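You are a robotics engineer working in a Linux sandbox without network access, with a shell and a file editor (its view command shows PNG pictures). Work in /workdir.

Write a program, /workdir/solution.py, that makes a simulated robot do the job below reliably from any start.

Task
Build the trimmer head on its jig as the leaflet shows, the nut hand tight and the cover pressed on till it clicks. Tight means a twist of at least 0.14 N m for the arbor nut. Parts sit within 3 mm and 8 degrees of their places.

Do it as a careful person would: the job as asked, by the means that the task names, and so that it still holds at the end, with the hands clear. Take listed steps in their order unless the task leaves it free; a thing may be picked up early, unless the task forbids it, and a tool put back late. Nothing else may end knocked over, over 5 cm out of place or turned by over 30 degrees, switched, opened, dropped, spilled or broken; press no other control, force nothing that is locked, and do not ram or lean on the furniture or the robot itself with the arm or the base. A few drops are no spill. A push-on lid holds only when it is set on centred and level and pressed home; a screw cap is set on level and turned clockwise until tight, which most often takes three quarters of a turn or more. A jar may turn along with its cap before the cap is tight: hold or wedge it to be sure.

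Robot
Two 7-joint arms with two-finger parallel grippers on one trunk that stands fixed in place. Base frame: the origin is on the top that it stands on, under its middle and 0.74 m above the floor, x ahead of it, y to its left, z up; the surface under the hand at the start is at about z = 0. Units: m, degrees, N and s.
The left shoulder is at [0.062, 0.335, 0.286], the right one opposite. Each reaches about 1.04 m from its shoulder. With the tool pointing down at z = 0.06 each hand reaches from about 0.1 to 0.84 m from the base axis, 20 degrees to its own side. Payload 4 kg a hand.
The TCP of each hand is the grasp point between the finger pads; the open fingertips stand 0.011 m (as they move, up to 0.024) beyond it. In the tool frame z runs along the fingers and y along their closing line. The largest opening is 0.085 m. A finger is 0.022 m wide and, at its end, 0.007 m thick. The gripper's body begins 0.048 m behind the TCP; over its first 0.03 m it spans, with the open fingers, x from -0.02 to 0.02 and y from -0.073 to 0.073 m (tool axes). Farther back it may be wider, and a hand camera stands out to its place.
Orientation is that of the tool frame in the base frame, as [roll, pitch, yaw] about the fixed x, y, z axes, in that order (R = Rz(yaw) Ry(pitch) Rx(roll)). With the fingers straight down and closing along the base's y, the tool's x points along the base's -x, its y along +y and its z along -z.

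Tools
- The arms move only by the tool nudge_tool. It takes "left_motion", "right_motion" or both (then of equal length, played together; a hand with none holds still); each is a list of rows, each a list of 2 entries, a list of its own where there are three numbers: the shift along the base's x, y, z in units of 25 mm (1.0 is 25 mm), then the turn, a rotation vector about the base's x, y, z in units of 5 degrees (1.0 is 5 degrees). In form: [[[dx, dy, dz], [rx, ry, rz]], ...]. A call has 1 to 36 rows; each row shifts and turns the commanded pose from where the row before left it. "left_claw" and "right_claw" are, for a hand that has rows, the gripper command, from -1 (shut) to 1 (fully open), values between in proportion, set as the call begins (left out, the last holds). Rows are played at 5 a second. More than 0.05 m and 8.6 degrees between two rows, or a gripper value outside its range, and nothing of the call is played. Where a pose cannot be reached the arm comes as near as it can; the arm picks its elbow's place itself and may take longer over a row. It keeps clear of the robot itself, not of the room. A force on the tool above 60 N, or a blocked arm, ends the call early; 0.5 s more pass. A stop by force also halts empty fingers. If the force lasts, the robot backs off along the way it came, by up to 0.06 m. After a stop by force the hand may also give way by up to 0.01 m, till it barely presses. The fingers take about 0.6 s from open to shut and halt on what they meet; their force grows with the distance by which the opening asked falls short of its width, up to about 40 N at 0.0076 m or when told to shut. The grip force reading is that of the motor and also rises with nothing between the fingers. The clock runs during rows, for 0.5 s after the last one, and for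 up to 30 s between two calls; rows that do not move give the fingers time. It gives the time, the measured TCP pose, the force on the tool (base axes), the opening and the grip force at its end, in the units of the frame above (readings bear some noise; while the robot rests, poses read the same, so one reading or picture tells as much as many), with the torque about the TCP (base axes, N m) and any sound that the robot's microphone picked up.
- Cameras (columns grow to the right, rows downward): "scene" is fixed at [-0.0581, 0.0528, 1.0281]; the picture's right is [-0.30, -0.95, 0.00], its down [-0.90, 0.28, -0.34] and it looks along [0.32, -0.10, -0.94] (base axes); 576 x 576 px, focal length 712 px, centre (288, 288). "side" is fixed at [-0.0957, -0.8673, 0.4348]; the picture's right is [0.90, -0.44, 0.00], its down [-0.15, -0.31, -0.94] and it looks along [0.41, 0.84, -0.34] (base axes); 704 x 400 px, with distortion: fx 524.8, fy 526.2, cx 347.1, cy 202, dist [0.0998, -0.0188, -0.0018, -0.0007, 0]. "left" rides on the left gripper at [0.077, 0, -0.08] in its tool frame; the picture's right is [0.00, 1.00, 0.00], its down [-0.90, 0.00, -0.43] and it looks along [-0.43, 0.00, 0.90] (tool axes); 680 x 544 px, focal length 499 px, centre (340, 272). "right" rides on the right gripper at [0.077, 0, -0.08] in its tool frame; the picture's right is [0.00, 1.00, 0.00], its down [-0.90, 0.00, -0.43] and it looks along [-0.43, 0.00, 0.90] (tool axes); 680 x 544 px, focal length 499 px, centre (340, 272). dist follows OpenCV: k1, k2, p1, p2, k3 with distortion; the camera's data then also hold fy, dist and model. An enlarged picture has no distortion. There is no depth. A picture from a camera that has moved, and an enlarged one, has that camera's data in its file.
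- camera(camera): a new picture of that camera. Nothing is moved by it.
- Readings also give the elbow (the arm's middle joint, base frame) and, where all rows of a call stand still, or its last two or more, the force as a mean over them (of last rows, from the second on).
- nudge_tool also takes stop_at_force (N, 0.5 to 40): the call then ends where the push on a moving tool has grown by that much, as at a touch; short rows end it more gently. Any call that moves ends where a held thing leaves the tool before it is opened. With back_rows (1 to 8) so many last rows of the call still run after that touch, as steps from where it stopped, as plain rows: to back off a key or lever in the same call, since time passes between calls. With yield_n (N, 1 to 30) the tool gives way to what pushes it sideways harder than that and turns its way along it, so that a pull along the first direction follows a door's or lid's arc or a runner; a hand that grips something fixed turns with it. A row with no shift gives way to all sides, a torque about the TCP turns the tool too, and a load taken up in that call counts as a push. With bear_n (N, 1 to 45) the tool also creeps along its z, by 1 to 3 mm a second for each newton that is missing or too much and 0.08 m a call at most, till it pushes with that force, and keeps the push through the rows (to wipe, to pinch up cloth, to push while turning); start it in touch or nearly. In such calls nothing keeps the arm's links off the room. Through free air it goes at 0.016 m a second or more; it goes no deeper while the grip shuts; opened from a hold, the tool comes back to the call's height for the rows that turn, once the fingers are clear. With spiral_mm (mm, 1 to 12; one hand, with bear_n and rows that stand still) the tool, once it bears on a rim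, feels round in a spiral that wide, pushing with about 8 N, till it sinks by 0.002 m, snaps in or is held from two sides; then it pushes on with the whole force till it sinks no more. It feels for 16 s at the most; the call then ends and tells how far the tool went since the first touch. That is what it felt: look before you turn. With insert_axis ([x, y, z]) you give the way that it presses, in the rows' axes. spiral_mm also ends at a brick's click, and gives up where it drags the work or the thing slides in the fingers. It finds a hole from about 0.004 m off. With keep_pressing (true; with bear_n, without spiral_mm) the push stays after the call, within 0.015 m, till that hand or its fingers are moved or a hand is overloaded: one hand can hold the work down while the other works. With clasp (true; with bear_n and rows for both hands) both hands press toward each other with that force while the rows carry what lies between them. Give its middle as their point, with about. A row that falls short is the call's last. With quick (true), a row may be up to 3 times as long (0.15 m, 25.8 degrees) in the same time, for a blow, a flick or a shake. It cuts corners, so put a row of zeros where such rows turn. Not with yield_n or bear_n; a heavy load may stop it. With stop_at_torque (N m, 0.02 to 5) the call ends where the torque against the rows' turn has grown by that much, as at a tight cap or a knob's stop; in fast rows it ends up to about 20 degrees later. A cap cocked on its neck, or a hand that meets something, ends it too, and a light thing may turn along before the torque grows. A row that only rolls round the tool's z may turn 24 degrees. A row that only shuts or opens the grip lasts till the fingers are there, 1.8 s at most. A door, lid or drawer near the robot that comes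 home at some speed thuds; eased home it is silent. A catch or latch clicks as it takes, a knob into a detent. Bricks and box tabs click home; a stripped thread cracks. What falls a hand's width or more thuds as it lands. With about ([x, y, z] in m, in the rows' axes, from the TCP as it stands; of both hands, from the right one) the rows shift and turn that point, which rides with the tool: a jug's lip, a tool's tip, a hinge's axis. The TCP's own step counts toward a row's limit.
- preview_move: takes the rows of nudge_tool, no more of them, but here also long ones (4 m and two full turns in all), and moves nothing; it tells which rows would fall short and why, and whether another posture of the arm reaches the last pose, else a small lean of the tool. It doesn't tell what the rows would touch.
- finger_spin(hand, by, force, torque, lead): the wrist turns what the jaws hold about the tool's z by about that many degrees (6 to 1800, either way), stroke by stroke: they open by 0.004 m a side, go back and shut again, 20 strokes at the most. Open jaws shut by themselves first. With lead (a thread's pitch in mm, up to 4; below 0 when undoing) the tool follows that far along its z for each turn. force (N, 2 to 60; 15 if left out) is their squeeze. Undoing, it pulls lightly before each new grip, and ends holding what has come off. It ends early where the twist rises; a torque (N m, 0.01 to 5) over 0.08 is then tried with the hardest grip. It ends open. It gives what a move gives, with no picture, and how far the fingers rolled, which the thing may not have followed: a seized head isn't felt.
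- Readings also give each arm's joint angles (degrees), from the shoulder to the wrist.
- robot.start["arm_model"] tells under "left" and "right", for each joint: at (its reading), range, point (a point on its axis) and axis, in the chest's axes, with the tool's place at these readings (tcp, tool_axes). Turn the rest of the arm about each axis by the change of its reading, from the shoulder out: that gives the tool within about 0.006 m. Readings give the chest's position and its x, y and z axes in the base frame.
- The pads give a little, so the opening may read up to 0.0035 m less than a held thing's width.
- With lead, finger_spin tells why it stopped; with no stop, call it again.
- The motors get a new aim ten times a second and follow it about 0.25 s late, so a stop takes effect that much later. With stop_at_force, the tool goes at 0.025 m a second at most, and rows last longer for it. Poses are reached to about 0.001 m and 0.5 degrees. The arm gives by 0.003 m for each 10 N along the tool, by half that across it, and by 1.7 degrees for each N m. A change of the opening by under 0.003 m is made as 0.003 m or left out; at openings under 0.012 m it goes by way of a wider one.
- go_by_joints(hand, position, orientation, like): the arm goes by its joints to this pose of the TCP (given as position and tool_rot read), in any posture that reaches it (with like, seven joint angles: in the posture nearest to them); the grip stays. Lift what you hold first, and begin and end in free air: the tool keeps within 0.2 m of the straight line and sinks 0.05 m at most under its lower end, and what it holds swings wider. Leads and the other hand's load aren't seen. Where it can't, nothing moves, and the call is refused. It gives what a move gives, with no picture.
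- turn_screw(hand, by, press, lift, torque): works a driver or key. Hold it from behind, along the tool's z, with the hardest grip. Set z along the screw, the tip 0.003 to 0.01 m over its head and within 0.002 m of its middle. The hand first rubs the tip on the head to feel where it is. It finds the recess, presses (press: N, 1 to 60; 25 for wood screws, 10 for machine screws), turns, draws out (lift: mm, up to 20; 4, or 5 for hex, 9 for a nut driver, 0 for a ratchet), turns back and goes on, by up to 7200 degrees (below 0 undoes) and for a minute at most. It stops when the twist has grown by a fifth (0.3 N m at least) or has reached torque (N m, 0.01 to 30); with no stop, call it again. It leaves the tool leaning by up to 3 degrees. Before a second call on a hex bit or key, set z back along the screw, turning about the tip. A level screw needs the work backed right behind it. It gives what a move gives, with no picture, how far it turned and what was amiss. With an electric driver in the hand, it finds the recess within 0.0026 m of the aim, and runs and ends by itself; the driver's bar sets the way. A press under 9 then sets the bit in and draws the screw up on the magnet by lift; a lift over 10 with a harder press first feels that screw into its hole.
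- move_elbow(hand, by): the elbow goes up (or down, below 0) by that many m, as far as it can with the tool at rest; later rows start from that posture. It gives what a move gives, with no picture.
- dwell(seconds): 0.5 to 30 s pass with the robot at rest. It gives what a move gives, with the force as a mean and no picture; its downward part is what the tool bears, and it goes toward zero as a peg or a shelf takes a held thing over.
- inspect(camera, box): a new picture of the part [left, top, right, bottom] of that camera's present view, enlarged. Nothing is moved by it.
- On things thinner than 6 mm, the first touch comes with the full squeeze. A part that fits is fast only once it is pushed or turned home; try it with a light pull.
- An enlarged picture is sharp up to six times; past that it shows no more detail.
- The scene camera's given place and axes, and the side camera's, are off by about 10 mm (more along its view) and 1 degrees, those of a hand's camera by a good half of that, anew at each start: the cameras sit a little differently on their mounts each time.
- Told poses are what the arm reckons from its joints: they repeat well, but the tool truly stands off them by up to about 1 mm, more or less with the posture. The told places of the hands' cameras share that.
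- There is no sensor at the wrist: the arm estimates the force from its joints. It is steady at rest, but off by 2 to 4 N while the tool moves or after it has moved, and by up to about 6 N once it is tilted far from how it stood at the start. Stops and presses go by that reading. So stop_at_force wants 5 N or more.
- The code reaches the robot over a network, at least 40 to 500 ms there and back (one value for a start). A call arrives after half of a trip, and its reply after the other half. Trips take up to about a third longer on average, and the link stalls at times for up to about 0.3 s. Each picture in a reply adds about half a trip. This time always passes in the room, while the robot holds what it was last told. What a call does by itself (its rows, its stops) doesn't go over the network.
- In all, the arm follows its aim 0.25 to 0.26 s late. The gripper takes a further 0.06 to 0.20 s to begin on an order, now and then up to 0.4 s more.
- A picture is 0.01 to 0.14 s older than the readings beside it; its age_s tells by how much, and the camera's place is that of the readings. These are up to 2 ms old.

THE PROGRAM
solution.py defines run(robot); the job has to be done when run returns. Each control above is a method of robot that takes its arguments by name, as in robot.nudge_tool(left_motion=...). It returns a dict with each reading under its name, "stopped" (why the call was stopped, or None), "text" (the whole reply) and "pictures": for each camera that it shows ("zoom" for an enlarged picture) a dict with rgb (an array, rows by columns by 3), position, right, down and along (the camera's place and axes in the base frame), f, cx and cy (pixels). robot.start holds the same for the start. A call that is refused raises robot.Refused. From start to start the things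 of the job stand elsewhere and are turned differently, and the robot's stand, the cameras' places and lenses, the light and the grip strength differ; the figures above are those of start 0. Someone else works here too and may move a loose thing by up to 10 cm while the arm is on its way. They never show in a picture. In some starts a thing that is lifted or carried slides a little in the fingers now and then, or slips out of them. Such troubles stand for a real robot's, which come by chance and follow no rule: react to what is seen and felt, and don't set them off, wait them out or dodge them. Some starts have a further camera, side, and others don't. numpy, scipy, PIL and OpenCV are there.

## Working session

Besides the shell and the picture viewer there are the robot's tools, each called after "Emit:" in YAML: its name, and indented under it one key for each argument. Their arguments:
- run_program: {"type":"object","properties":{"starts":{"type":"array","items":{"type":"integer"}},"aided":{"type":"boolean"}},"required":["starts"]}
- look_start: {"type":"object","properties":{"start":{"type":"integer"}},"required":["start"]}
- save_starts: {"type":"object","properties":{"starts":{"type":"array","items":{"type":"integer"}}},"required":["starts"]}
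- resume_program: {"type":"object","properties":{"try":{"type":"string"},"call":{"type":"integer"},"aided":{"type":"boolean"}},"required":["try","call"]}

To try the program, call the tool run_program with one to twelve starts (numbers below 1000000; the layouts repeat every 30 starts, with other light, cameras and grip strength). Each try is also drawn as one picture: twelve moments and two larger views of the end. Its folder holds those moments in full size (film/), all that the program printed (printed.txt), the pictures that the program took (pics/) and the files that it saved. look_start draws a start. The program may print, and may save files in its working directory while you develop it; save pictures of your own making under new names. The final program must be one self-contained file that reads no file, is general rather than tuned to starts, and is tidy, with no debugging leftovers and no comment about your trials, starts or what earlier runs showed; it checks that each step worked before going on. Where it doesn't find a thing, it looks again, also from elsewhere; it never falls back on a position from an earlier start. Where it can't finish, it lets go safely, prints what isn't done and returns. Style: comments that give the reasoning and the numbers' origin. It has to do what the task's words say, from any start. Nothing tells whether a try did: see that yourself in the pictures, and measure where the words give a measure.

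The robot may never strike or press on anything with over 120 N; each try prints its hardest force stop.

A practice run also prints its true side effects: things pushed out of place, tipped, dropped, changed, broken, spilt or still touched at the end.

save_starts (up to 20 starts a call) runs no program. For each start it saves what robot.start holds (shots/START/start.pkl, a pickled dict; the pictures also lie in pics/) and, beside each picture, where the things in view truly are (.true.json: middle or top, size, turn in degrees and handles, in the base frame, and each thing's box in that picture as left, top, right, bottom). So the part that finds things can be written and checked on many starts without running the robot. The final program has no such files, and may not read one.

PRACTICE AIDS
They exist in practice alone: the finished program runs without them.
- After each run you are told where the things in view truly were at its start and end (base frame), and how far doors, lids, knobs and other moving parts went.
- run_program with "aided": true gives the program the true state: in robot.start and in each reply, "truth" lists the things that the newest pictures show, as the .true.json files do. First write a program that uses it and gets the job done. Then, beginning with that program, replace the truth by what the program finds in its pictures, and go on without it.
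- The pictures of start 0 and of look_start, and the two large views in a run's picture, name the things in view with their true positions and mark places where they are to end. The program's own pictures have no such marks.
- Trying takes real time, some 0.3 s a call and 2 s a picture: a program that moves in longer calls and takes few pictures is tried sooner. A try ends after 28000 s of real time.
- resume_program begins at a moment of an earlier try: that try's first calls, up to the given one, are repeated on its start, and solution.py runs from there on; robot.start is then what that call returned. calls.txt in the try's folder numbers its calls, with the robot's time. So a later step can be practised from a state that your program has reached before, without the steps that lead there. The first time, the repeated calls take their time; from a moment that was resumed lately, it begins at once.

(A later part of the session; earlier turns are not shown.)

```bash
cd /workdir && tail -n +520 src/70_job.py; cat src/30_vision.py src/35_parts.py
```

```text
        raise Setback(f"the {kind.name} can't be gripped the way it goes in")

    # The whole

    def free_hand(self):
        """Empty the hand and bring it clear. A part that has left it is first sought below it."""
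        if self.holds():
            self.set_aside()
        elif self.held:
            self.lost_at = [(*self.arm.pose[:2, 3], 20)]
            self.let_go()
        elif self.arm and room_along([TABLE, *self.bench.obstacles()], [self.arm.pose],
                                     hand_balls(self.arm.opening, 0)).min() < 40:
            self.let_go()

    def persist(self, action, attempts):
        for left in reversed(range(attempts)):
            try:
                self.free_hand()
                return action()
            except (Setback, self.robot.Refused) as setback:
                if not left:
                    raise Setback(setback) from setback
                print(f"Trying again, as {setback}.")

    def build(self):
        self.persist(self.get_bearings, 3)
        for kind in STEPS:
            self.persist(self.look_into_head, 3)
            self.persist(partial(self.add, kind), 10)

    def withdraw(self):
        """Leave with empty hands. What has no spot is lowered till it rests where it came from."""
        with suppress(Setback, self.robot.Refused):
            self.free_hand()
        with suppress(Setback, self.robot.Refused):
            if self.holds():
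                self.travel(self.arm, raised(self.held.tool, LIFT))
                self.arm.feel(raised(self.arm.pose, -self.arm.pose[2, 3]), TOUCH, 5)
                self.let_go()
        for arm in sorted(self.arms, key=lambda arm: arm is not self.arm):
            with suppress(Setback, self.robot.Refused):
                self.park(arm)


def run(robot):
    job = Job(robot)
    try:
        job.build()
        print("The trimmer head is built.")
    except Setback as setback:
        left = ", ".join(kind.name for kind in STEPS[len(job.bench.fitted):])
        print(f"Stopped, as {setback}. Not fitted: {left}.")
    finally:
        job.withdraw()
# ---------------------------------------------------------------------------
# Measuring: the edges of a shape are laid on the edges in a picture.
# ---------------------------------------------------------------------------

EDGE = 0.012    # least slope of log brightness per pixel that counts as an edge
BLANKS = 40     # about a third of a small shape's edge points in sight


class View:
    """A picture and the pose of its camera (x right, y down, z along the view).

    correction leads from the camera as told to the real one; inspect(box) takes an
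    enlarged picture, for as long as the camera stays where it is.
    """

    def __init__(self, picture, correction=np.eye(4), inspect=None):
        self.correction, self.inspect = correction, inspect
        self.rgb = np.asarray(picture["rgb"])
        self.f = float(picture["f"])
        # The told centre counts from the picture's corner, arrays from a pixel's middle.
        self.centre = np.array([picture["cx"], picture["cy"]], float) - 0.5
        axes = np.column_stack([picture[key] for key in ("right", "down", "along")])
        self.told = frame(1000 * np.asarray(picture["position"], float),
                          Rotation.from_matrix(axes).as_matrix())
        self.pose = self.told @ correction
        self.screens = []       # (shape, pose) of things that may hide what is measured
        self._slopes, self._kept = {}, np.ones((*self.rgb.shape[:2], 1), np.uint8)

    def project(self, points, pose=None):
        local = apply(inv(self.pose if pose is None else pose), points)
        return self.centre + self.f * local[..., :2] / np.maximum(local[..., 2:], 1.0)

    def on_level(self, pixels, z):
        """Where the rays through these pixels meet the level z."""
        flat = (np.asarray(pixels, float) - self.centre) / self.f
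        rays = flat @ self.pose[:3, :2].T + self.pose[:3, 2]
        return self.pose[:3, 3] + rays * (z - self.pose[2, 3]) / np.minimum(rays[..., 2:], -1e-3)

    def pixels_per_mm(self, point):
        return self.f / max(apply(inv(self.pose), point)[2], 1.0)

    def contains(self, pixels, margin=3):
        size = np.array(self.rgb.shape[1::-1])
        return np.all((pixels >= margin) & (pixels <= size - 1 - margin), axis=-1)

    def closer(self, point, half):
        """A new, enlarged view of +-half mm around a point; past six times there is no gain."""
        size = np.array(self.rgb.shape[1::-1])
        extent = size * np.clip(2 * half * self.pixels_per_mm(point) / size.min(), 1 / 6, 1)
        corner = np.clip(self.project(point) - extent / 2, 0, size - extent)
        box = [int(round(value)) for value in (*corner, *(corner + extent))]
        view = View(self.inspect(box=box)["pictures"]["zoom"], self.correction)
        view.screens = list(self.screens)
        return view

    def within(self, pose):
        """The same view, with all poses counted from another frame."""
        view = copy.copy(self)
        view.pose = inv(pose) @ self.pose
        view.screens = [(shape, inv(pose) @ place) for shape, place in self.screens]
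        return view

    def unscreened(self, points):
        shown = np.ones(len(points), bool)
        for screen, place in self.screens:
            back = inv(place)
            shown[shown] = ~screen.hides(apply(back, points[shown]), apply(back, self.pose[:3, 3]))
        return shown

    def shows(self, points):
        return self.contains(self.project(points)) & self.unscreened(points)

    def without_known_edges(self):
        """The same view with the edges of the screens struck out."""
        view = copy.copy(self)
        view._slopes, view._kept = {}, self._kept.copy()
        for shape, pose in self.screens[1:]:
            _, pixels, normals = self.outline(shape, pose)
            scale = self.pixels_per_mm(pose[:3, 3])
            along = 3 * scale * normals[:, ::-1] * [1, -1]      # points are up to 6 mm apart
            strokes = np.stack([pixels - along, pixels + along], 1).astype(np.int32)
            cv2.polylines(view._kept, list(strokes), False, 0, round(3 * scale))
        return view

    def slopes(self, blur):
        """Products of the colour gradients. Logarithms make an edge on the black
        housing count like one on the white spool, in any light."""
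        if blur not in self._slopes:
            image = cv2.GaussianBlur(np.log(self.rgb.astype(np.float32) + 25), (0, 0), blur)
            gx, gy = (cv2.Sobel(image, cv2.CV_32F, *order, scale=blur / 8)
                      for order in ((1, 0), (0, 1)))
            self._slopes[blur] = self._kept * np.dstack([(gx * gx - gy * gy).mean(2),
                                                         2 * (gx * gy).mean(2)])
        return self._slopes[blur]

    @cached_property
    def least_edge(self):
        """For each pixel, the strength that stands out of the grain, which is coarse in the dark:
        one and a half times the median around it, and between one and three times EDGE."""
        percent = np.clip(150 * np.sqrt(norm(self.slopes(1.0), axis=2)) / EDGE, 100, 300)
        return cv2.medianBlur((percent / 2).astype(np.uint8), 41) * EDGE / 50

    def strength(self, pixels, normals, blur):
        """Edge strength at pixels (n, m, 2) for edges that run across normals (n, 2)."""
        slopes = cv2.remap(self.slopes(blur), pixels.astype(np.float32), None, cv2.INTER_LINEAR)
        nx, ny = normals.astype(np.float32).T[:, :, None]
        return np.sqrt(np.maximum(slopes[..., 0] * (nx * nx - ny * ny)
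                                  + slopes[..., 1] * 2 * nx * ny, 0))

    def outline(self, shape, pose, margin=3):
        """The shape's edge points in sight: in its own frame, as pixels, and their normals."""
        points, tangents = shape.edges_from(apply(inv(pose), self.pose[:3, 3]))
        world = apply(pose, points)
        pixels = self.project(world)
        along = self.project(apply(pose, points + 0.1 * tangents)) - pixels
        keep = self.contains(pixels, margin)
        keep &= norm(along, axis=1) > 0.02 * self.pixels_per_mm(pose[:3, 3])    # not end-on
        keep[keep] = self.unscreened(world[keep])
        return points[keep], pixels[keep], unit(along[keep][:, ::-1] * [1, -1])

    def match(self, shape, pose, reach):
        """For each edge point the best picture edge within reach pixels across it.
        Gives the points, their normals, the edges' pixels and their distance (inf: none)."""
        points, pixels, normals = self.outline(shape, pose)
        if not len(points):
            return points, normals, pixels, np.zeros(0)
        steps = np.arange(-np.ceil(reach) - 1, np.ceil(reach) + 1.1, 0.5)
        power = self.strength(pixels[:, None] + steps[:, None] * normals[:, None], normals, 1.0)
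        before, here, after = power[:, :-4], power[:, 2:-2], power[:, 4:]
        column, row = pixels.astype(int).T
        peak = ((here >= power[:, 1:-3]) & (here >= power[:, 3:-1])
                & (here > self.least_edge[row, column, None]))
        merit = peak * here / (here + 2 * EDGE) * np.exp(-(steps[2:-2] / reach) ** 2)
        best = np.arange(len(points)), merit.argmax(1)
        bend = np.maximum(2 * here[best] - before[best] - after[best], 1e-6)
        offset = steps[2:-2][best[1]] + np.clip((after[best] - before[best]) / bend / 2, -0.6, 0.6)
        return (points, normals, pixels + offset[:, None] * normals,
                np.where(merit[best] > 0, np.abs(offset), np.inf))

    def support(self, shape, pose):
        """The share of the shape's edges in sight that the picture bears out."""
        slack = max(1.0, shape.slack * self.pixels_per_mm(pose[:3, 3]))
        distance = self.match(shape, pose, 1.5 * slack)[3]
        return np.sum(distance < slack) / max(len(distance), 40)

    def merit(self, shape, pose):
        """How strong the edges right under the outline are; it ranks fits to one picture.
        A few points fit anywhere, so BLANKS more are counted as if they had no edge."""
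        _, pixels, normals = self.outline(shape, pose)
        power = self.strength(pixels[:, None], normals, 1.5) if len(pixels) else np.zeros(1)
        return np.sum(power / (power + 4 * EDGE)) / (len(power) + BLANKS)


def adjust(arrange, spread, reach):
    """Robust least squares over edge distances.

    arrange(x) lists (view, camera pose, shape, shape's pose) for the unknowns x, whose
    expected sizes are spread (0 holds one fixed). Edges are first sought within reach mm.
    """
    spread = np.asarray(spread, float)
    free = np.flatnonzero(spread)
    x = np.zeros(len(spread))
    for share in (1, 1, 0.6, 0.6, 0.35, 0.2, 0.1, 0.1):
        pairs = []
        for view, camera, shape, pose in arrange(x):
            view.pose = camera
            window = max(2.0, max(reach * share, shape.slack) * view.pixels_per_mm(pose[:3, 3]))
            points, normals, targets, distance = view.match(shape, pose, window)
            found = np.isfinite(distance)
            pairs.append((points[found], normals[found] / window, targets[found]))

        def misses(values):
            return np.concatenate([
                np.sum((view.project(apply(pose, points), camera) - targets) * normals, axis=1)
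                for (view, camera, _, pose), (points, normals, targets)
                in zip(arrange(values), pairs)])

        miss = misses(x)
        slope = np.column_stack([(misses(x + 1e-3 * np.eye(len(x))[i]) - miss) / 1e-3
                                 for i in free])
        step = np.zeros(len(free))
        for scale in (1.0, 0.5, 0.3, 0.3):
            weighted = slope.T / (1 + ((miss + slope @ step) / scale) ** 2) ** 2
            step = -np.linalg.solve(weighted @ slope + np.diag(spread[free] ** -2),
                                    weighted @ miss + x[free] / spread[free] ** 2)
        x[free] += step
    return x


def refine(views, shape, pose, spread, reach):
    """The pose that fits the views best near this one, and its support."""
    x = adjust(lambda x: [(view, view.pose, shape, varied(pose, x, shape.middle))
                          for view in views], spread, reach)
    pose = varied(pose, x, shape.middle)
    return pose, np.mean([view.support(shape, pose) for view in views])


def sweep(view, shape, poses, span, step, axes=((1, 0, 0), (0, 1, 0)), keep=3):
    """Slide each of the poses over a grid of +-span mm along two axes; gives the best few."""
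    line = np.arange(-round(span / step), round(span / step) + 1) * step
    grid = np.stack(np.meshgrid(line, line), -1).reshape(-1, 2).astype(np.float32)
    axes = np.asarray(axes, float)
    blur = max(1.0, round(1.2 * step * view.pixels_per_mm(poses[0][:3, 3])) / 2)
    found = []
    for pose in poses:
        points, pixels, normals = view.outline(shape, pose, margin=-200)
        if len(points) < 20:
            continue
        world = apply(pose, points)
        drift = np.stack([view.project(world + axis) - pixels for axis in axes], 1)
        power = view.strength(pixels[:, None].astype(np.float32)
                              + grid @ drift.astype(np.float32), normals, blur)
        score = (power / (power + 3 * EDGE)).sum(0).reshape(len(line), -1) / (len(power) + BLANKS)
        peaks = np.flatnonzero(score >= cv2.dilate(score, np.ones((5, 5))))
        for i in peaks[np.argsort(-score.flat[peaks])[:keep]]:
            found.append((score.flat[i], shifted(pose, grid[i] @ axes)))
    return [pose for _, pose in sorted(found, key=lambda item: -item[0])[:keep]]


# ---------------------------------------------------------------------------
# Bulk: the room that things take up, as functions that give a point's distance.
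# ---------------------------------------------------------------------------

def drum(outer, low, high, inner=0.0):
    return lambda x, y, z: np.sqrt(beyond(np.sqrt(x * x + y * y), inner, outer) ** 2
                                   + beyond(z, low, high) ** 2)


def block(x0, x1, half_width, low, high):
    return lambda x, y, z: np.sqrt(beyond(x, x0, x1) ** 2 + beyond(y, -half_width, half_width) ** 2
                                   + beyond(z, low, high) ** 2)


def leaflet_bulk(x, y, z):
    """The board and its stand, 10 mm larger all round, as it is placed from afar."""
    cos, sin, _ = toward(LEAFLET_SLOPE)
    return block(-10, 200, 220, -10, 315)(x * sin - z * cos, y, x * cos + z * sin)


def clearance(things, centres, radii):
    """The least gap between balls (centres: ..., n, 3) and things, given as (bulk, pose)."""
    least = np.full(centres.shape[:-2], np.inf)
    for bulk, pose in things:
        local = np.moveaxis(apply(inv(pose), centres), -1, 0).astype(np.float32, order="C")
        for distance in bulk:
            least = np.minimum(least, np.min(distance(*local) - radii, axis=-1))
    return least


def hand_balls(opening, width):
    """Balls that fill the hand (tool frame) while it closes from opening to width.
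    The pads' corners are balls of no size; the sizes behind them are read off pictures."""
    y, tip = opening / 2, finger_tip(width)
    finger = [(x, y + out, tip - up, 0)
              for x in (4, 11) for out in (0, 7.5) for up in (0, 9, 18, 28, 37)]
    finger += [(7.5, y + out, tip - up, 0) for out, up in ((12, 8), (14, 20), (16, 29), (19, 37))]
    finger += [(12, y + 9, tip - 45, 8), (6, y + 24, tip - 51, 9),
               (4, y / 2 + 42, -52, 13), (10, y / 2 + 11, -52, 11), (4, 58, -72, 15)]
    body = [(0, 18, -92, 34),                               # palm
            (-42, 12, -92, 22), (-42, 12, -116, 22),        # the block on its back
            (62, 25, -148, 38)]                             # the housing above the camera
    balls = [(a * x, b * y, z, r) for x, y, z, r in finger for a in SIDES for b in SIDES]
    balls += [(x, b * y, z, r) for x, y, z, r in body for b in SIDES]
    balls += [(82, 0, -90, 30), (0, 0, -120, 46)]           # camera, coupling
    balls += [(0, 0, z, 55) for z in (-165, -215, -265, -310)]
    balls = np.array(balls, float)
    return balls[:, :3], balls[:, 3]


TABLE = ([lambda x, y, z: z], frame())
JIG_BULK = [block(-65, 65, 65, 0, 10), drum(19, 0, 45), drum(10, 0, 53), drum(5, 0, 67)]
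BOLTS = rectangle(-54, 54, 54, 12)
BOLT_BULK = [drum(6, -3, 3)]
LEAFLET_BULK = [leaflet_bulk]
TRUNK_BULK = [block(-130, 70, 45, 0, 110), block(-200, 30, 30, 0, 1000)]
ARM_BASE_BULK = [drum(50, 0, 330)]


# ---------------------------------------------------------------------------
# The parts.
# ---------------------------------------------------------------------------

@dataclass
class Grip:
    """A pair of faces to take a part by. They span the heights low to high and +-breadth."""
    width: float
    headings: Sequence      # of the tool's x, in the part's frame
    low: float
    high: float
    breadth: float = 0.0
    offset: float = 0.0     # of their middle from the part's axis, along the closing line
    least: float = 5.0      # so much of their height the pads must cover
    fits: bool = True       # the fingers aren't in the way when the part goes in
    give: float = 0.0       # so much narrower the part may get by turning between the pads
    place: np.ndarray = field(default_factory=frame)    # the frame that all this is told in

    def explains(self, opening):
        """The opening may read 3.5 mm off the width of what is held."""
        return -3.5 - self.give < opening - self.width < 3.5


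def end_to_end(length, half_width, half_depth):
    """The grip on the two ends of a part that lies on its side."""
    return Grip(length, range(0, 360, 180), -half_depth, half_depth, half_width,
                least=0.6 * half_depth, fits=False,
                place=frame((0, 0, length / 2), turn([90, 0, 0])))


@dataclass(eq=False)
class Kind:
    name: str
    shape: Shape
    bulk: list
    colour: Callable        # of lightness, redness and yellowness, as given by tints()
    grips: list
    seats: list             # (y, z) of its foot in the jig's frame
    entry: float            # so far above the seat it first meets the head
    base: str               # what centres it
    period: float = 0.0     # it looks the same after this turn; 0: after any
    keyed: bool = False     # it goes in only turned as the jig, or half a turn from that
    snug: float = 0.0       # the last stretch of its way in takes force
    press: float = 12.0     # N that it is pushed home with at the least
    two_ended: bool = False     # it is the same upside down
    flanks: range = range(0)    # the bearings of the sides that it can lie on
    flank_tilt: float = 90.0    # its tilt when it does

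    @cached_property
    def rests(self):
        """The axes in which it stays put on a table, and how many quarter turns each is from
        standing upright. One grasp is good for one such turn."""
        lying = [turn(self.flank_tilt * toward(flank + 90)) for flank in self.flanks]
        return (np.array([np.eye(3), *lying, turn([180, 0, 0])]),
                np.array([0] + [1] * len(lying) + [0 if self.two_ended else 2]))

    @property
    def proof(self):
        """The support that shows it is there: clutter may bear out nearly half of a small
        shape's edges by chance, but under a third of a large one's."""
        return np.interp(self.shape.radius, (10, 25), (0.5, 0.35))


@dataclass(eq=False)
class Part:
    kind: Kind
    pose: np.ndarray


def middle_of(part):
    return apply(part.pose, part.kind.shape.middle)


def pinches(part):
    """Grips across a part from any side, on whatever corners it turns that way. They serve
    to bring it out of a nook in which its faces can't be reached."""
    place = inv(part.pose) @ frame(middle_of(part))
    hull = apply(inv(place), part.kind.shape.hull)
    widths = [2 * np.abs(hull @ toward(heading + 90)).max() for heading in ALL_ROUND]
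    return [Grip(width, [heading], hull[:, 2].min(), hull[:, 2].max(), breadth=4, least=2,
                 fits=False, give=width - min(widths), place=place)
            for heading, width in zip(ALL_ROUND, widths)]


def on_its_foot(pose):
    """Upright on the table, as far as a camera can tell."""
    return tilt_of(pose) < 4 and abs(pose[2, 3]) < 3


def flipped(kind, pose):
    return pose @ frame(2 * kind.shape.middle, turn([180, 0, 0]))


def turned_like(kind, pose, other):
    """Of the turns about its axis in which a part is gripped alike, the one nearest another's."""
    yaw = yaw_of(inv(other) @ pose)
    return pose @ upright(0, 0, 0, (wrap(yaw, kind.period) if kind.period else 0) - yaw)


def placed(kind, pose):
    """A part in a pose, the upper of two like ends taken as its top."""
    if kind.two_ended and tilt_of(pose) > 90:
        pose = flipped(kind, pose)
    return Part(kind, upright(*pose[:2, 3], 0, yaw_of(pose)) if on_its_foot(pose) else pose)


def steel(light, red, yellow):
    """Grey, and busy with highlights and shadows, which the table's stains aren't."""
    contrast = cv2.morphologyEx(light, cv2.MORPH_GRADIENT, np.ones((5, 5)))
    grey = (red > -0.26) & (red < 0.1) & (yellow > -0.4) & (yellow < 0.08)
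    return grey * np.clip(2 * contrast - 0.2, 0, 1)


def brass(_, red, yellow):
    return (red > -0.1) * (red < 0.5) * np.clip(4 * (yellow - np.maximum(red, 0.1)), 0, 1)


def black(light, red, yellow):
    return (light < -0.35) & (yellow < -0.12) & (abs(red + 0.12) < 0.13)


def white(light, _, yellow):
    return (light > 0) & (yellow > -0.24) & (yellow < -0.06)


def orange(_, red, yellow):
    return (red > 0.5) & (yellow > 0.1)


def purple(_, red, yellow):
    return (red > 0.05) & (yellow < -0.33)


def blue(_, red, yellow):
    return (red < -0.25) & (yellow < -0.3)


def housing_flats(x, y, z):
    return block(46.5, 49.5, 13, 0, 36)(abs(y), x, z)


ALL_ROUND = range(0, 360, 15)
OFF_THE_SLOTS = [side + angle for side in (90, 270) for angle in range(-45, 46, 15)]

# The seats stack up from the post's top at 45: the housing's floor is 4 thick, its hub 8,
# its slots begin at 20 and its rim is at 36; the spool rides on the spring 4.7 above the floor.
HOUSING = Kind("housing", housing_shape(),
               [drum(52, 0, 36, 48.1), housing_flats, drum(52, 0, 4, 9), drum(14, 0, 8, 9)],
               black,
               [Grip(5, OFF_THE_SLOTS, 18, 36, breadth=6, offset=49.4),
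                Grip(43, (90, 270), 0, 6, offset=30.3, least=4, fits=False)],     # hole to wall
               [(0, 45)], entry=22, base="jig", period=180, keyed=True, flanks=ALL_ROUND)
NUT = Kind("nut", nut_shape(), [drum(11, 0, 16)], steel,
           [Grip(19, range(0, 360, 60), 4, 16, breadth=5, least=4),
            Grip(21.9, range(30, 360, 60), 0, 16, fits=False), end_to_end(16, 9, 9)],
           [(0, 53)], entry=14, base="jig", period=60, two_ended=True, flanks=range(30, 360, 60))
EYELET = Kind("eyelet", eyelet_shape(), [block(-9, 9, 3.55, 0, 16)], brass,
              [Grip(7.1, range(0, 360, 180), 5, 16, breadth=8, least=3),
               Grip(18, range(90, 360, 180), 0, 16, breadth=3.3, least=2, fits=False),
               end_to_end(16, 9, 3.5)],
              [(47.8, 65), (-47.8, 65)], entry=16, base="housing", period=180, keyed=True,
              two_ended=True, flanks=range(0, 360, 90))
SPRING = Kind("spring", spring_shape(), [drum(17.2, 0, 24)], steel,
              [Grip(34.4, ALL_ROUND, 7, 24), end_to_end(24, 10, 16)],
              [(0, 49)], entry=20, base="housing", two_ended=True, flanks=ALL_ROUND)
SPOOL = Kind("spool", spool_shape(), [drum(41.2, 0, 23), drum(12, 0, 35)], white,
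             [Grip(24, ALL_ROUND, 24.5, 34), Grip(82.2, ALL_ROUND, 0, 23, least=15, fits=False)],
             [(0, 53.7)], entry=28, base="housing", flanks=ALL_ROUND)
KNOB = Kind("knob", knob_shape(), [drum(27, 0, 3), drum(22, 0, 28)], orange,
            [Grip(44, ALL_ROUND, 5, 20), Grip(54, ALL_ROUND, 0, 3, least=2.9, fits=False)],
            [(0, 76.7)], entry=13, base="spool", snug=8, press=25,
            flanks=ALL_ROUND, flank_tilt=106)       # on its flange and its crown
COVER = Kind("cover", cover_shape(),
             [drum(55.6, 0, 8, 53), drum(55.6, 5.5, 8, 23), drum(26, 5.5, 19.2, 23)], purple,
             [Grip(51.8, ALL_ROUND, 9.5, 19),
              Grip(35.4, ALL_ROUND, 0, 12, offset=37.9, least=10, fits=False)],   # hole to skirt
             [(0, 76)], entry=25, base="housing", snug=3)
STEPS = [HOUSING, NUT, EYELET, EYELET, SPRING, SPOOL, KNOB, COVER]      # the leaflet's order
```

```bash
cd /workdir && cat src/40_find.py
```

```text
# ---------------------------------------------------------------------------
# Finding: colour tells where to try a shape.
# ---------------------------------------------------------------------------

def tints(view):
    """Log lightness, redness and yellowness, counted from those of the tan table top in the
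    same picture, which cancels exposure and colour cast."""
    smooth = cv2.GaussianBlur(view.rgb, (0, 0), 0.8).astype(np.float32)
    r, g, b = np.log(smooth + 8).transpose(2, 0, 1)
    planes = np.array([(r + g + b) / 3, r - g, g - b])
    table = (planes[0] > 3.9) & (abs(planes[1] - 0.14) < 0.12) & (abs(planes[2] - 0.31) < 0.11)
    usual = np.median(planes[:, table], axis=1) if table.mean() > 0.05 else (4.6, 0.14, 0.3)
    return planes - np.array(usual, np.float32)[:, None, None]


def sample(view, image, points):
    return cv2.remap(image.astype(np.float32), view.project(points).astype(np.float32), None,
                     cv2.INTER_LINEAR)


def changes(before, view, level):
    """Where a view differs from one taken before at nearly the same pose. Shadows and glints
    cancel out; so do shifts of 2 pixels, and the grain."""
    pixels = np.dstack(np.meshgrid(*map(np.arange, view.rgb.shape[1::-1])))
    then, now = (np.log(cv2.GaussianBlur(image.astype(np.float32), (0, 0), 1.5) + 25) for image
                 in (sample(before, before.rgb, view.on_level(pixels, level)), view.rgb))
    near = np.ones((5, 5))
    change = beyond(now - np.median(now - then), cv2.erode(then, near), cv2.dilate(then, near))
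    return np.clip(5 * change.max(2) - 0.3, 0, 1)


def blots(view, mask, radius, level):
    """Points on a level where the mask shows a round blot of this radius, the best first."""
    x, y = np.meshgrid(np.arange(-200, 1100, 2.0), np.arange(-800, 800, 2.0))   # the arms' reach
    grid = np.dstack([x, y, np.full_like(x, level)])
    size = int(0.75 * radius + 6)
    distance = 2 * np.hypot(*np.mgrid[-size:size + 1, -size:size + 1])
    disc, ring = distance <= radius, (distance > radius + 6) & (distance <= 2 * size)
    score = cv2.filter2D(sample(view, mask, grid), -1, disc / disc.sum() - ring / ring.sum())
    peaks = np.flatnonzero((score >= cv2.dilate(score, np.ones((size, size)))) & (score > 0.15))
    return grid.reshape(-1, 3)[peaks[np.argsort(-score.flat[peaks])[:150]]]


def resting(shape, axes, place):
    """The pose with these axes in which the shape rests on the table, its middle over place."""
    x, y = np.asarray(place) - (axes @ shape.middle)[:2]
    return frame((x, y, -np.min(shape.hull @ axes[2])), axes)


def spins(kind, pose, step=6):
    """A pose in all the turns about its own axis that look different. The spring is handled as
    if round, but its wire shifts by half a millimetre for 30 degrees."""
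    yaws = np.arange(0, 360, 5 * step) if kind is SPRING else np.arange(0, kind.period or 1, step)
    return [pose @ upright(0, 0, 0, yaw) for yaw in yaws]


def best_fit(view, shape, poses, span, spread, keep=3):
    """The best pose within span mm of any of these, and its support."""
    step = max(span / 12, 0.4)
    fits = [refine([view], shape, pose, spread, 2 * step)
            for pose in sweep(view, shape, poses, span, step, keep=keep)]
    return max(fits, key=lambda fit: view.merit(shape, fit[0]), default=(poses[0], 0.0))


def at_rest(view, kind, pose):
    """How far a part at rest may be from a guess. On its foot it can only slide and turn, but a
    camera's height over it is off by about a hundredth of their distance. Any other guess stems
    from several views, which tell its height better than one."""
    if not on_its_foot(pose):
        return [3, 3, 0, 2, 2, 5]
    return [3, 3, norm((view.pose - pose)[:3, 3]) / 100, 0, 0, 10 if kind.period else 0]


def find_jig(view):
    """The whole plate has to show: a mere corner may belong to its picture on the leaflet."""
    for point in blots(view, blue(*tints(view)), 68, 10)[:3]:
        poses = [upright(*point[:2], 0, yaw) for yaw in range(0, 360, 6)]
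        pose, support = best_fit(view, JIG, poses, 24, [5, 5, 3, 0, 0, 4], keep=8)
        if support > 0.45 and view.shows(apply(pose, PLATE)).all():     # fine edges are lost
            return raised(pose, -pose[2, 3])
    return None


def leaflet_fits(view, jig):
    """The leaflet faces the jig's front from somewhere behind it. Its printed frames look like
    its edges, so a fit must also have paper within it (0.7 is bare) and none around it."""
    poses = [jig @ upright(x, y, 0, yaw) for x in range(100, 341, 60)
             for y in range(-180, 181, 60) for yaw in range(-21, 22, 3)]
    paper = white(*tints(view))
    grid = np.array(list(itertools.product(range(-235, 240, 10), range(-25, 330, 10))))
    board = np.array([on_leaflet(*point) for point in grid])
    within = between(grid[:, 0], -210, 210) & between(grid[:, 1], 0, 300)
    for pose in sweep(view, LEAFLET, poses, 32, 4, keep=20):
        pose, support = refine([view], LEAFLET, pose, [9, 9, 0, 0, 0, 3], 6)
        shown = view.shows(apply(pose, board))
        if support > 0.4 and shown.mean() > 0.15 and view.shows(apply(pose, LEAFLET_CORNERS)).any():
            bare = sample(view, paper, apply(pose, board)[None])[0]
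            contrast = bare[shown & within].mean() - bare[shown & ~within].mean()
            if contrast > 0.25:
                yield pose, support, contrast


def find_leaflet(views, jig):
    """A fit that has slid along one edge still has a support of up to 0.8, so look for better."""
    best = None, 0, 0
    for view in views:
        best = max([best, *leaflet_fits(view, jig)], key=lambda fit: fit[1] + 2 * fit[2])
        if best[1] > 0.85:
            break
    return best[0]


def identify(view, kind, guess):
    """How a part of this kind would rest close to a guess, and the support for that."""
    span, spread = max(10, kind.shape.radius / 2), at_rest(view, kind, guess)
    if not on_its_foot(guess):
        return best_fit(view, kind.shape, [guess], 6, spread)
    pose, support = best_fit(view, kind.shape, spins(kind, guess), span, spread)
    if span > 15 and kind.period:       # so coarse a sweep finds the place but not the turn
        pose, support = best_fit(view, kind.shape, spins(kind, pose), 5, spread)
    return raised(pose, -pose[2, 3]), support * (abs(pose[2, 3]) < 3 + 2 * spread[2])


def find_tumbled(views, kind, point):
    """Fits of a part that may lie any way up near a point, the best first."""
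    shape, spread, wide = kind.shape, [5, 5, 5, 10, 10, 10], 8 + 0.6 * kind.shape.radius
    fits = []

    def search(pair, poses, span, keep):
        """One view gives candidates, the other tells how far along the line of sight each is."""
        for view, other in (pair, pair[::-1]):
            for pose in sweep(view, shape, poses, span, span / 10, view.pose[:3, :2].T, keep):
                pose = refine([view], shape, pose, spread, span / 5)[0]
                sight = unit(apply(pose, shape.middle) - view.pose[:3, 3])
                pose = max((shifted(pose, by * sight) for by in np.linspace(-1.5, 1.5, 61) * span),
                           key=partial(other.merit, shape))
                fits.append(refine(views, shape, pose, spread, span / 10))
        fits.sort(key=lambda fit: -sum(view.merit(shape, fit[0]) for view in views))

    def at_point(axes):
        return frame(point - axes @ shape.middle, axes)

    level = [at_point(turn([0, 0, yaw]) @ axes) for yaw in range(0, 360, 8)
             for axes in kind.rests[0][[0, 1, -2, -1]]]
    tilted = [pose for tilt in range(14, 99 if kind.two_ended else 180, 14)
              for side in np.arange(0, 360, 14 / np.sin(np.radians(tilt)))
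              for pose in spins(kind, at_point(turn(tilt * toward(side))),
                                15 if kind.two_ended else 180)]
    bare = [view.without_known_edges() for view in views]   # a wide search would cling to those
    for pair, poses in ((views, level), (bare, level), (bare, tilted)):
        search(pair, poses, wide, 5)
    for pose, _ in fits[:3]:    # a rim or a few turns alone may have fitted, even upside down
        search(views, spins(kind, pose, 3), wide / 2, 3)
        search(views, spins(kind, flipped(kind, pose)), wide / 2, 1)
    return fits


def find_hold(view, kind, hold):
    """The pose of a held part in a view within the tool's frame, and its support. Between the
    pads it can slide and swing about their closing line. One view hardly shows a move along the
    line of sight, so of fits that are about as good, the least changed one counts."""
    shape, spread = kind.shape, [0.7, 0.7, 1, 1, 3, 2 if kind.period else 0]
    swung = [varied(hold, np.array([0, 0, slid, 0, angle, 0]), shape.middle)
             for angle in range(-28, 29, 4) for slid in range(0, 13, 2)]
    fits = [refine([view], shape, guess, spread, 1.2)
            for guess in [hold, *sweep(view, shape, swung, 4, 0.5, keep=6)]]

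    def merit(fit):
        shift = np.abs(apply(fit[0], shape.middle) - apply(hold, shape.middle))
        return (view.merit(shape, fit[0]) - shift @ [0.015, 0.015, 0.005]
                - 0.003 * norm(turn_between(hold, fit[0])))
    return max(fits, key=merit)


class Bench:
    """What is known to stand where."""

    def __init__(self, shoulders):
        self.robot_bulk = [(TRUNK_BULK, frame())]
        self.robot_bulk += [(ARM_BASE_BULK, upright(*shoulder[:2])) for shoulder in shoulders]
        self.jig = self.leaflet = None
        self.loose, self.fitted = [], []
        self.table = []     # places where something stood, so that there is table between them

    def surroundings(self):
        if self.leaflet is None:
            return self.robot_bulk
        # A wall may stand anywhere behind the leaflet, the arms' bases and the parked hands.
        marks = [*apply(self.leaflet, LEAFLET_CORNERS), (630, 0, 0),
                 *(pose[:3, 3] + 70 * self.jig[:3, 0] for _, pose in self.robot_bulk)]
        wall = block(apply(inv(self.jig), marks)[:, 0].max() + 30, 2000, 2000, 0, 2000)
        return self.robot_bulk + [(LEAFLET_BULK, self.leaflet), ([wall], self.jig)]

    def fixtures(self):
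        things = self.surroundings() + [(part.kind.bulk, part.pose) for part in self.fitted]
        if self.jig is not None:
            things += [(JIG_BULK, self.jig), *((BOLT_BULK, self.jig @ frame(at)) for at in BOLTS)]
        return things

    def obstacles(self, but=None):
        return self.fixtures() + [(part.kind.bulk, part.pose)
                                  for part in self.loose if part is not but]

    def still_to_fit(self, kind):
        return STEPS[len(self.fitted):].count(kind)

    def free_seats(self, kind):
        seats = [self.jig @ upright(0, y, z) for y, z in kind.seats]
        return [seat for seat in seats if not any(
            part.kind is kind and apart(part.pose, seat) < 10 for part in self.fitted)]

    def in_sight(self, view, points):
        """Which points nothing hides; this also rules out the leaflet's pictures of parts."""
        return self.unhidden(view.pose[:3, 3], points) & view.shows(points)

    def unhidden(self, eye, points):
        rays = (eye - points) * np.minimum(1, 400 / norm(eye - points, axis=1))[:, None]
        on_rays = points[:, None] + np.linspace(0, 1, 100)[:, None] * rays[:, None]
        return clearance(self.fixtures(), on_rays, 0) > 1

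    def screens(self, but=None):
        things = [(part.kind.shape, part.pose) for part in self.fitted if part is not but]
        return things if but is JIG else things + [(JIG, self.jig)]

    def sighting(self, view, guess, expected):
        """Try a guess at a part; gives by how much its support suffices, and the part. Half
        hidden things can mimic others, so what isn't expected there is looked at closely."""
        kind, half = guess.kind, 1.5 * guess.kind.shape.radius + 10
        if view.pixels_per_mm(middle_of(guess)) < 1:
            # From so far a hint will do: a hand looks again before it grips.
            pose, support = identify(view.closer(middle_of(guess), half), kind, guess.pose)
            return support - kind.proof + 0.08, Part(kind, pose)
        pose, support = identify(view, kind, guess.pose)
        if kind.proof - 0.12 < support < (kind.proof if expected else np.inf):
            pose, support = identify(view.closer(apply(pose, kind.shape.middle), half), kind, pose)
        return support - kind.proof - (0 if expected else 0.12), Part(kind, pose)

    def scan(self, view, target=None):
        """Note the loose parts in a view, and give them. Each is sought as it was last seen,
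        then upright wherever its colour shows."""
        view.screens += self.screens()
        found = []

        def missing(kind):
            return self.still_to_fit(kind) - sum(part.kind is kind for part in found)

        def vacant(point):
            return all(norm(middle_of(part) - point) > part.kind.shape.radius + 3 for part in found)

        def accept(sightings, expected):
            for surplus, part in sorted(sightings, key=lambda sighting: -sighting[0]):
                if surplus > 0 and missing(part.kind) and (expected or vacant(middle_of(part))):
                    found.append(part)

        # What has tumbled is known from close looks, which a glance in passing can't improve.
        found += [part for part in self.loose if not on_its_foot(part.pose) and part is not target]
        accept([self.sighting(view, part, expected=True) for part in self.loose if part is target
                or part not in found and self.in_sight(view, middle_of(part)[None])], expected=True)
        planes, sightings = tints(view), []
        for kind in filter(missing, dict.fromkeys(STEPS)):
            shape, wanted = kind.shape, missing(kind)
            points = blots(view, kind.colour(*planes), shape.radius, shape.height / 2)
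            points = filter(vacant, points[self.in_sight(view, points + shape.middle)])
            for x, y, _ in itertools.islice(points, wanted + 3):
                if clearance(self.fixtures(), np.array([[x, y, 5]]), 0) > 2:
                    sightings.append(self.sighting(view, Part(kind, upright(x, y)), expected=False))
                    wanted -= sightings[-1][0] > 0.2
                if not wanted:
                    break
        accept(sightings, expected=False)
        self.note(found)
        return found

    def unexplained(self, view, kind):
        """Where a kind's colour shows, less the known things that could pass for it."""
        mask = kind.colour(*tints(view)).astype(np.float32)
        alike = [apply(part.pose, part.kind.shape.hull) for part in self.loose + self.fitted
                 if kind.colour in (part.kind.colour, steel)]
        alike += [apply(self.jig, at) + rectangle(-7, 7, 7, 0) for at in BOLTS]
        if kind.colour is steel:    # the label, the arbor and the plate's sides look grey too
            top, foot = rectangle(-62, 62, 62, 10), rectangle(-68, 68, 68, 0)
            faces = [[top[i - 1], top[i], foot[i], foot[i - 1]] for i in range(4)]
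            arbor = np.vstack([arc(21, 10, 12)[0], arc(19, 67, 12)[0]])
            alike += [apply(self.jig, points) for points in (LABEL, arbor, *faces)]
        for points in alike:
            cv2.fillConvexPoly(mask, cv2.convexHull(view.project(points).astype(np.int32)), 0)
        return mask

    def traces(self, view, kind, before=None):
        """Places, on the table or on anything, where a part of this kind may lie: where the head
        differs from a view taken before, or without one, where the part's colour shows. Far from
        the work there may be other things, so only what can roll is sought there."""
        if before:
            points = blots(view, changes(before, view, 60), kind.shape.radius, 60)
            points = points[norm((points - self.jig[:3, 3])[:, :2], axis=1) < 75]
        else:
            points = blots(view, self.unexplained(view, kind), kind.shape.radius, 10)
        for point in points:
            back = unit(view.pose[:3, 3] - point)
            ray = point + np.arange(400, -140, -2.0)[:, None] * back
            hit = np.argmax(clearance([TABLE, *self.obstacles()], ray[:, None], 0) <= 0)
            if (point[0] > 0 and clearance(self.surroundings(), ray[:hit + 1], 0) > 0
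                    and view.unscreened(ray[hit] + 40 * back + rectangle(-8, 8, 8, 0)).all()
                    and self.off_table(point) < (100 if kind.period else 300)):
                yield ray[hit] + back * kind.shape.height / 3

    def off_table(self, point):
        """How far a point is outside of the part of the table that is known to be there."""
        outline = cv2.convexHull(np.array(self.table, np.float32)[:, :2].copy())
        return -cv2.pointPolygonTest(outline, (float(point[0]), float(point[1])), True)

    def could_rest(self, part):
        """It neither floats, nor is sunk into something, nor is its twin seen again."""
        things, hull = [TABLE, *self.obstacles()], apply(part.pose, part.kind.shape.hull)
        around = hull[:, None, None] + 4 * np.vstack([np.eye(3), -np.eye(3)])[:, None]
        sunk = np.mean(~clearance(things, around, 0).any(1))
        return (clearance(things, hull, 0) < 6 and sunk < 0.03
                and all(norm(middle_of(part) - middle_of(other)) > 6
                        for other in self.loose + self.fitted if other.kind is part.kind))

    def note(self, found):
        """New sightings replace the nearest earlier ones of their kind."""
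        earlier = self.loose
        for part in found:
            same = [other for other in earlier if other.kind is part.kind]
            count = len(same) + sum(other.kind is part.kind for other in found)
            if same:
                nearest = min(same, key=lambda other: apart(other.pose, part.pose))
                if count > self.still_to_fit(part.kind) or apart(nearest.pose, part.pose) < 25:
                    earlier.remove(nearest)
        self.loose = earlier + found
```

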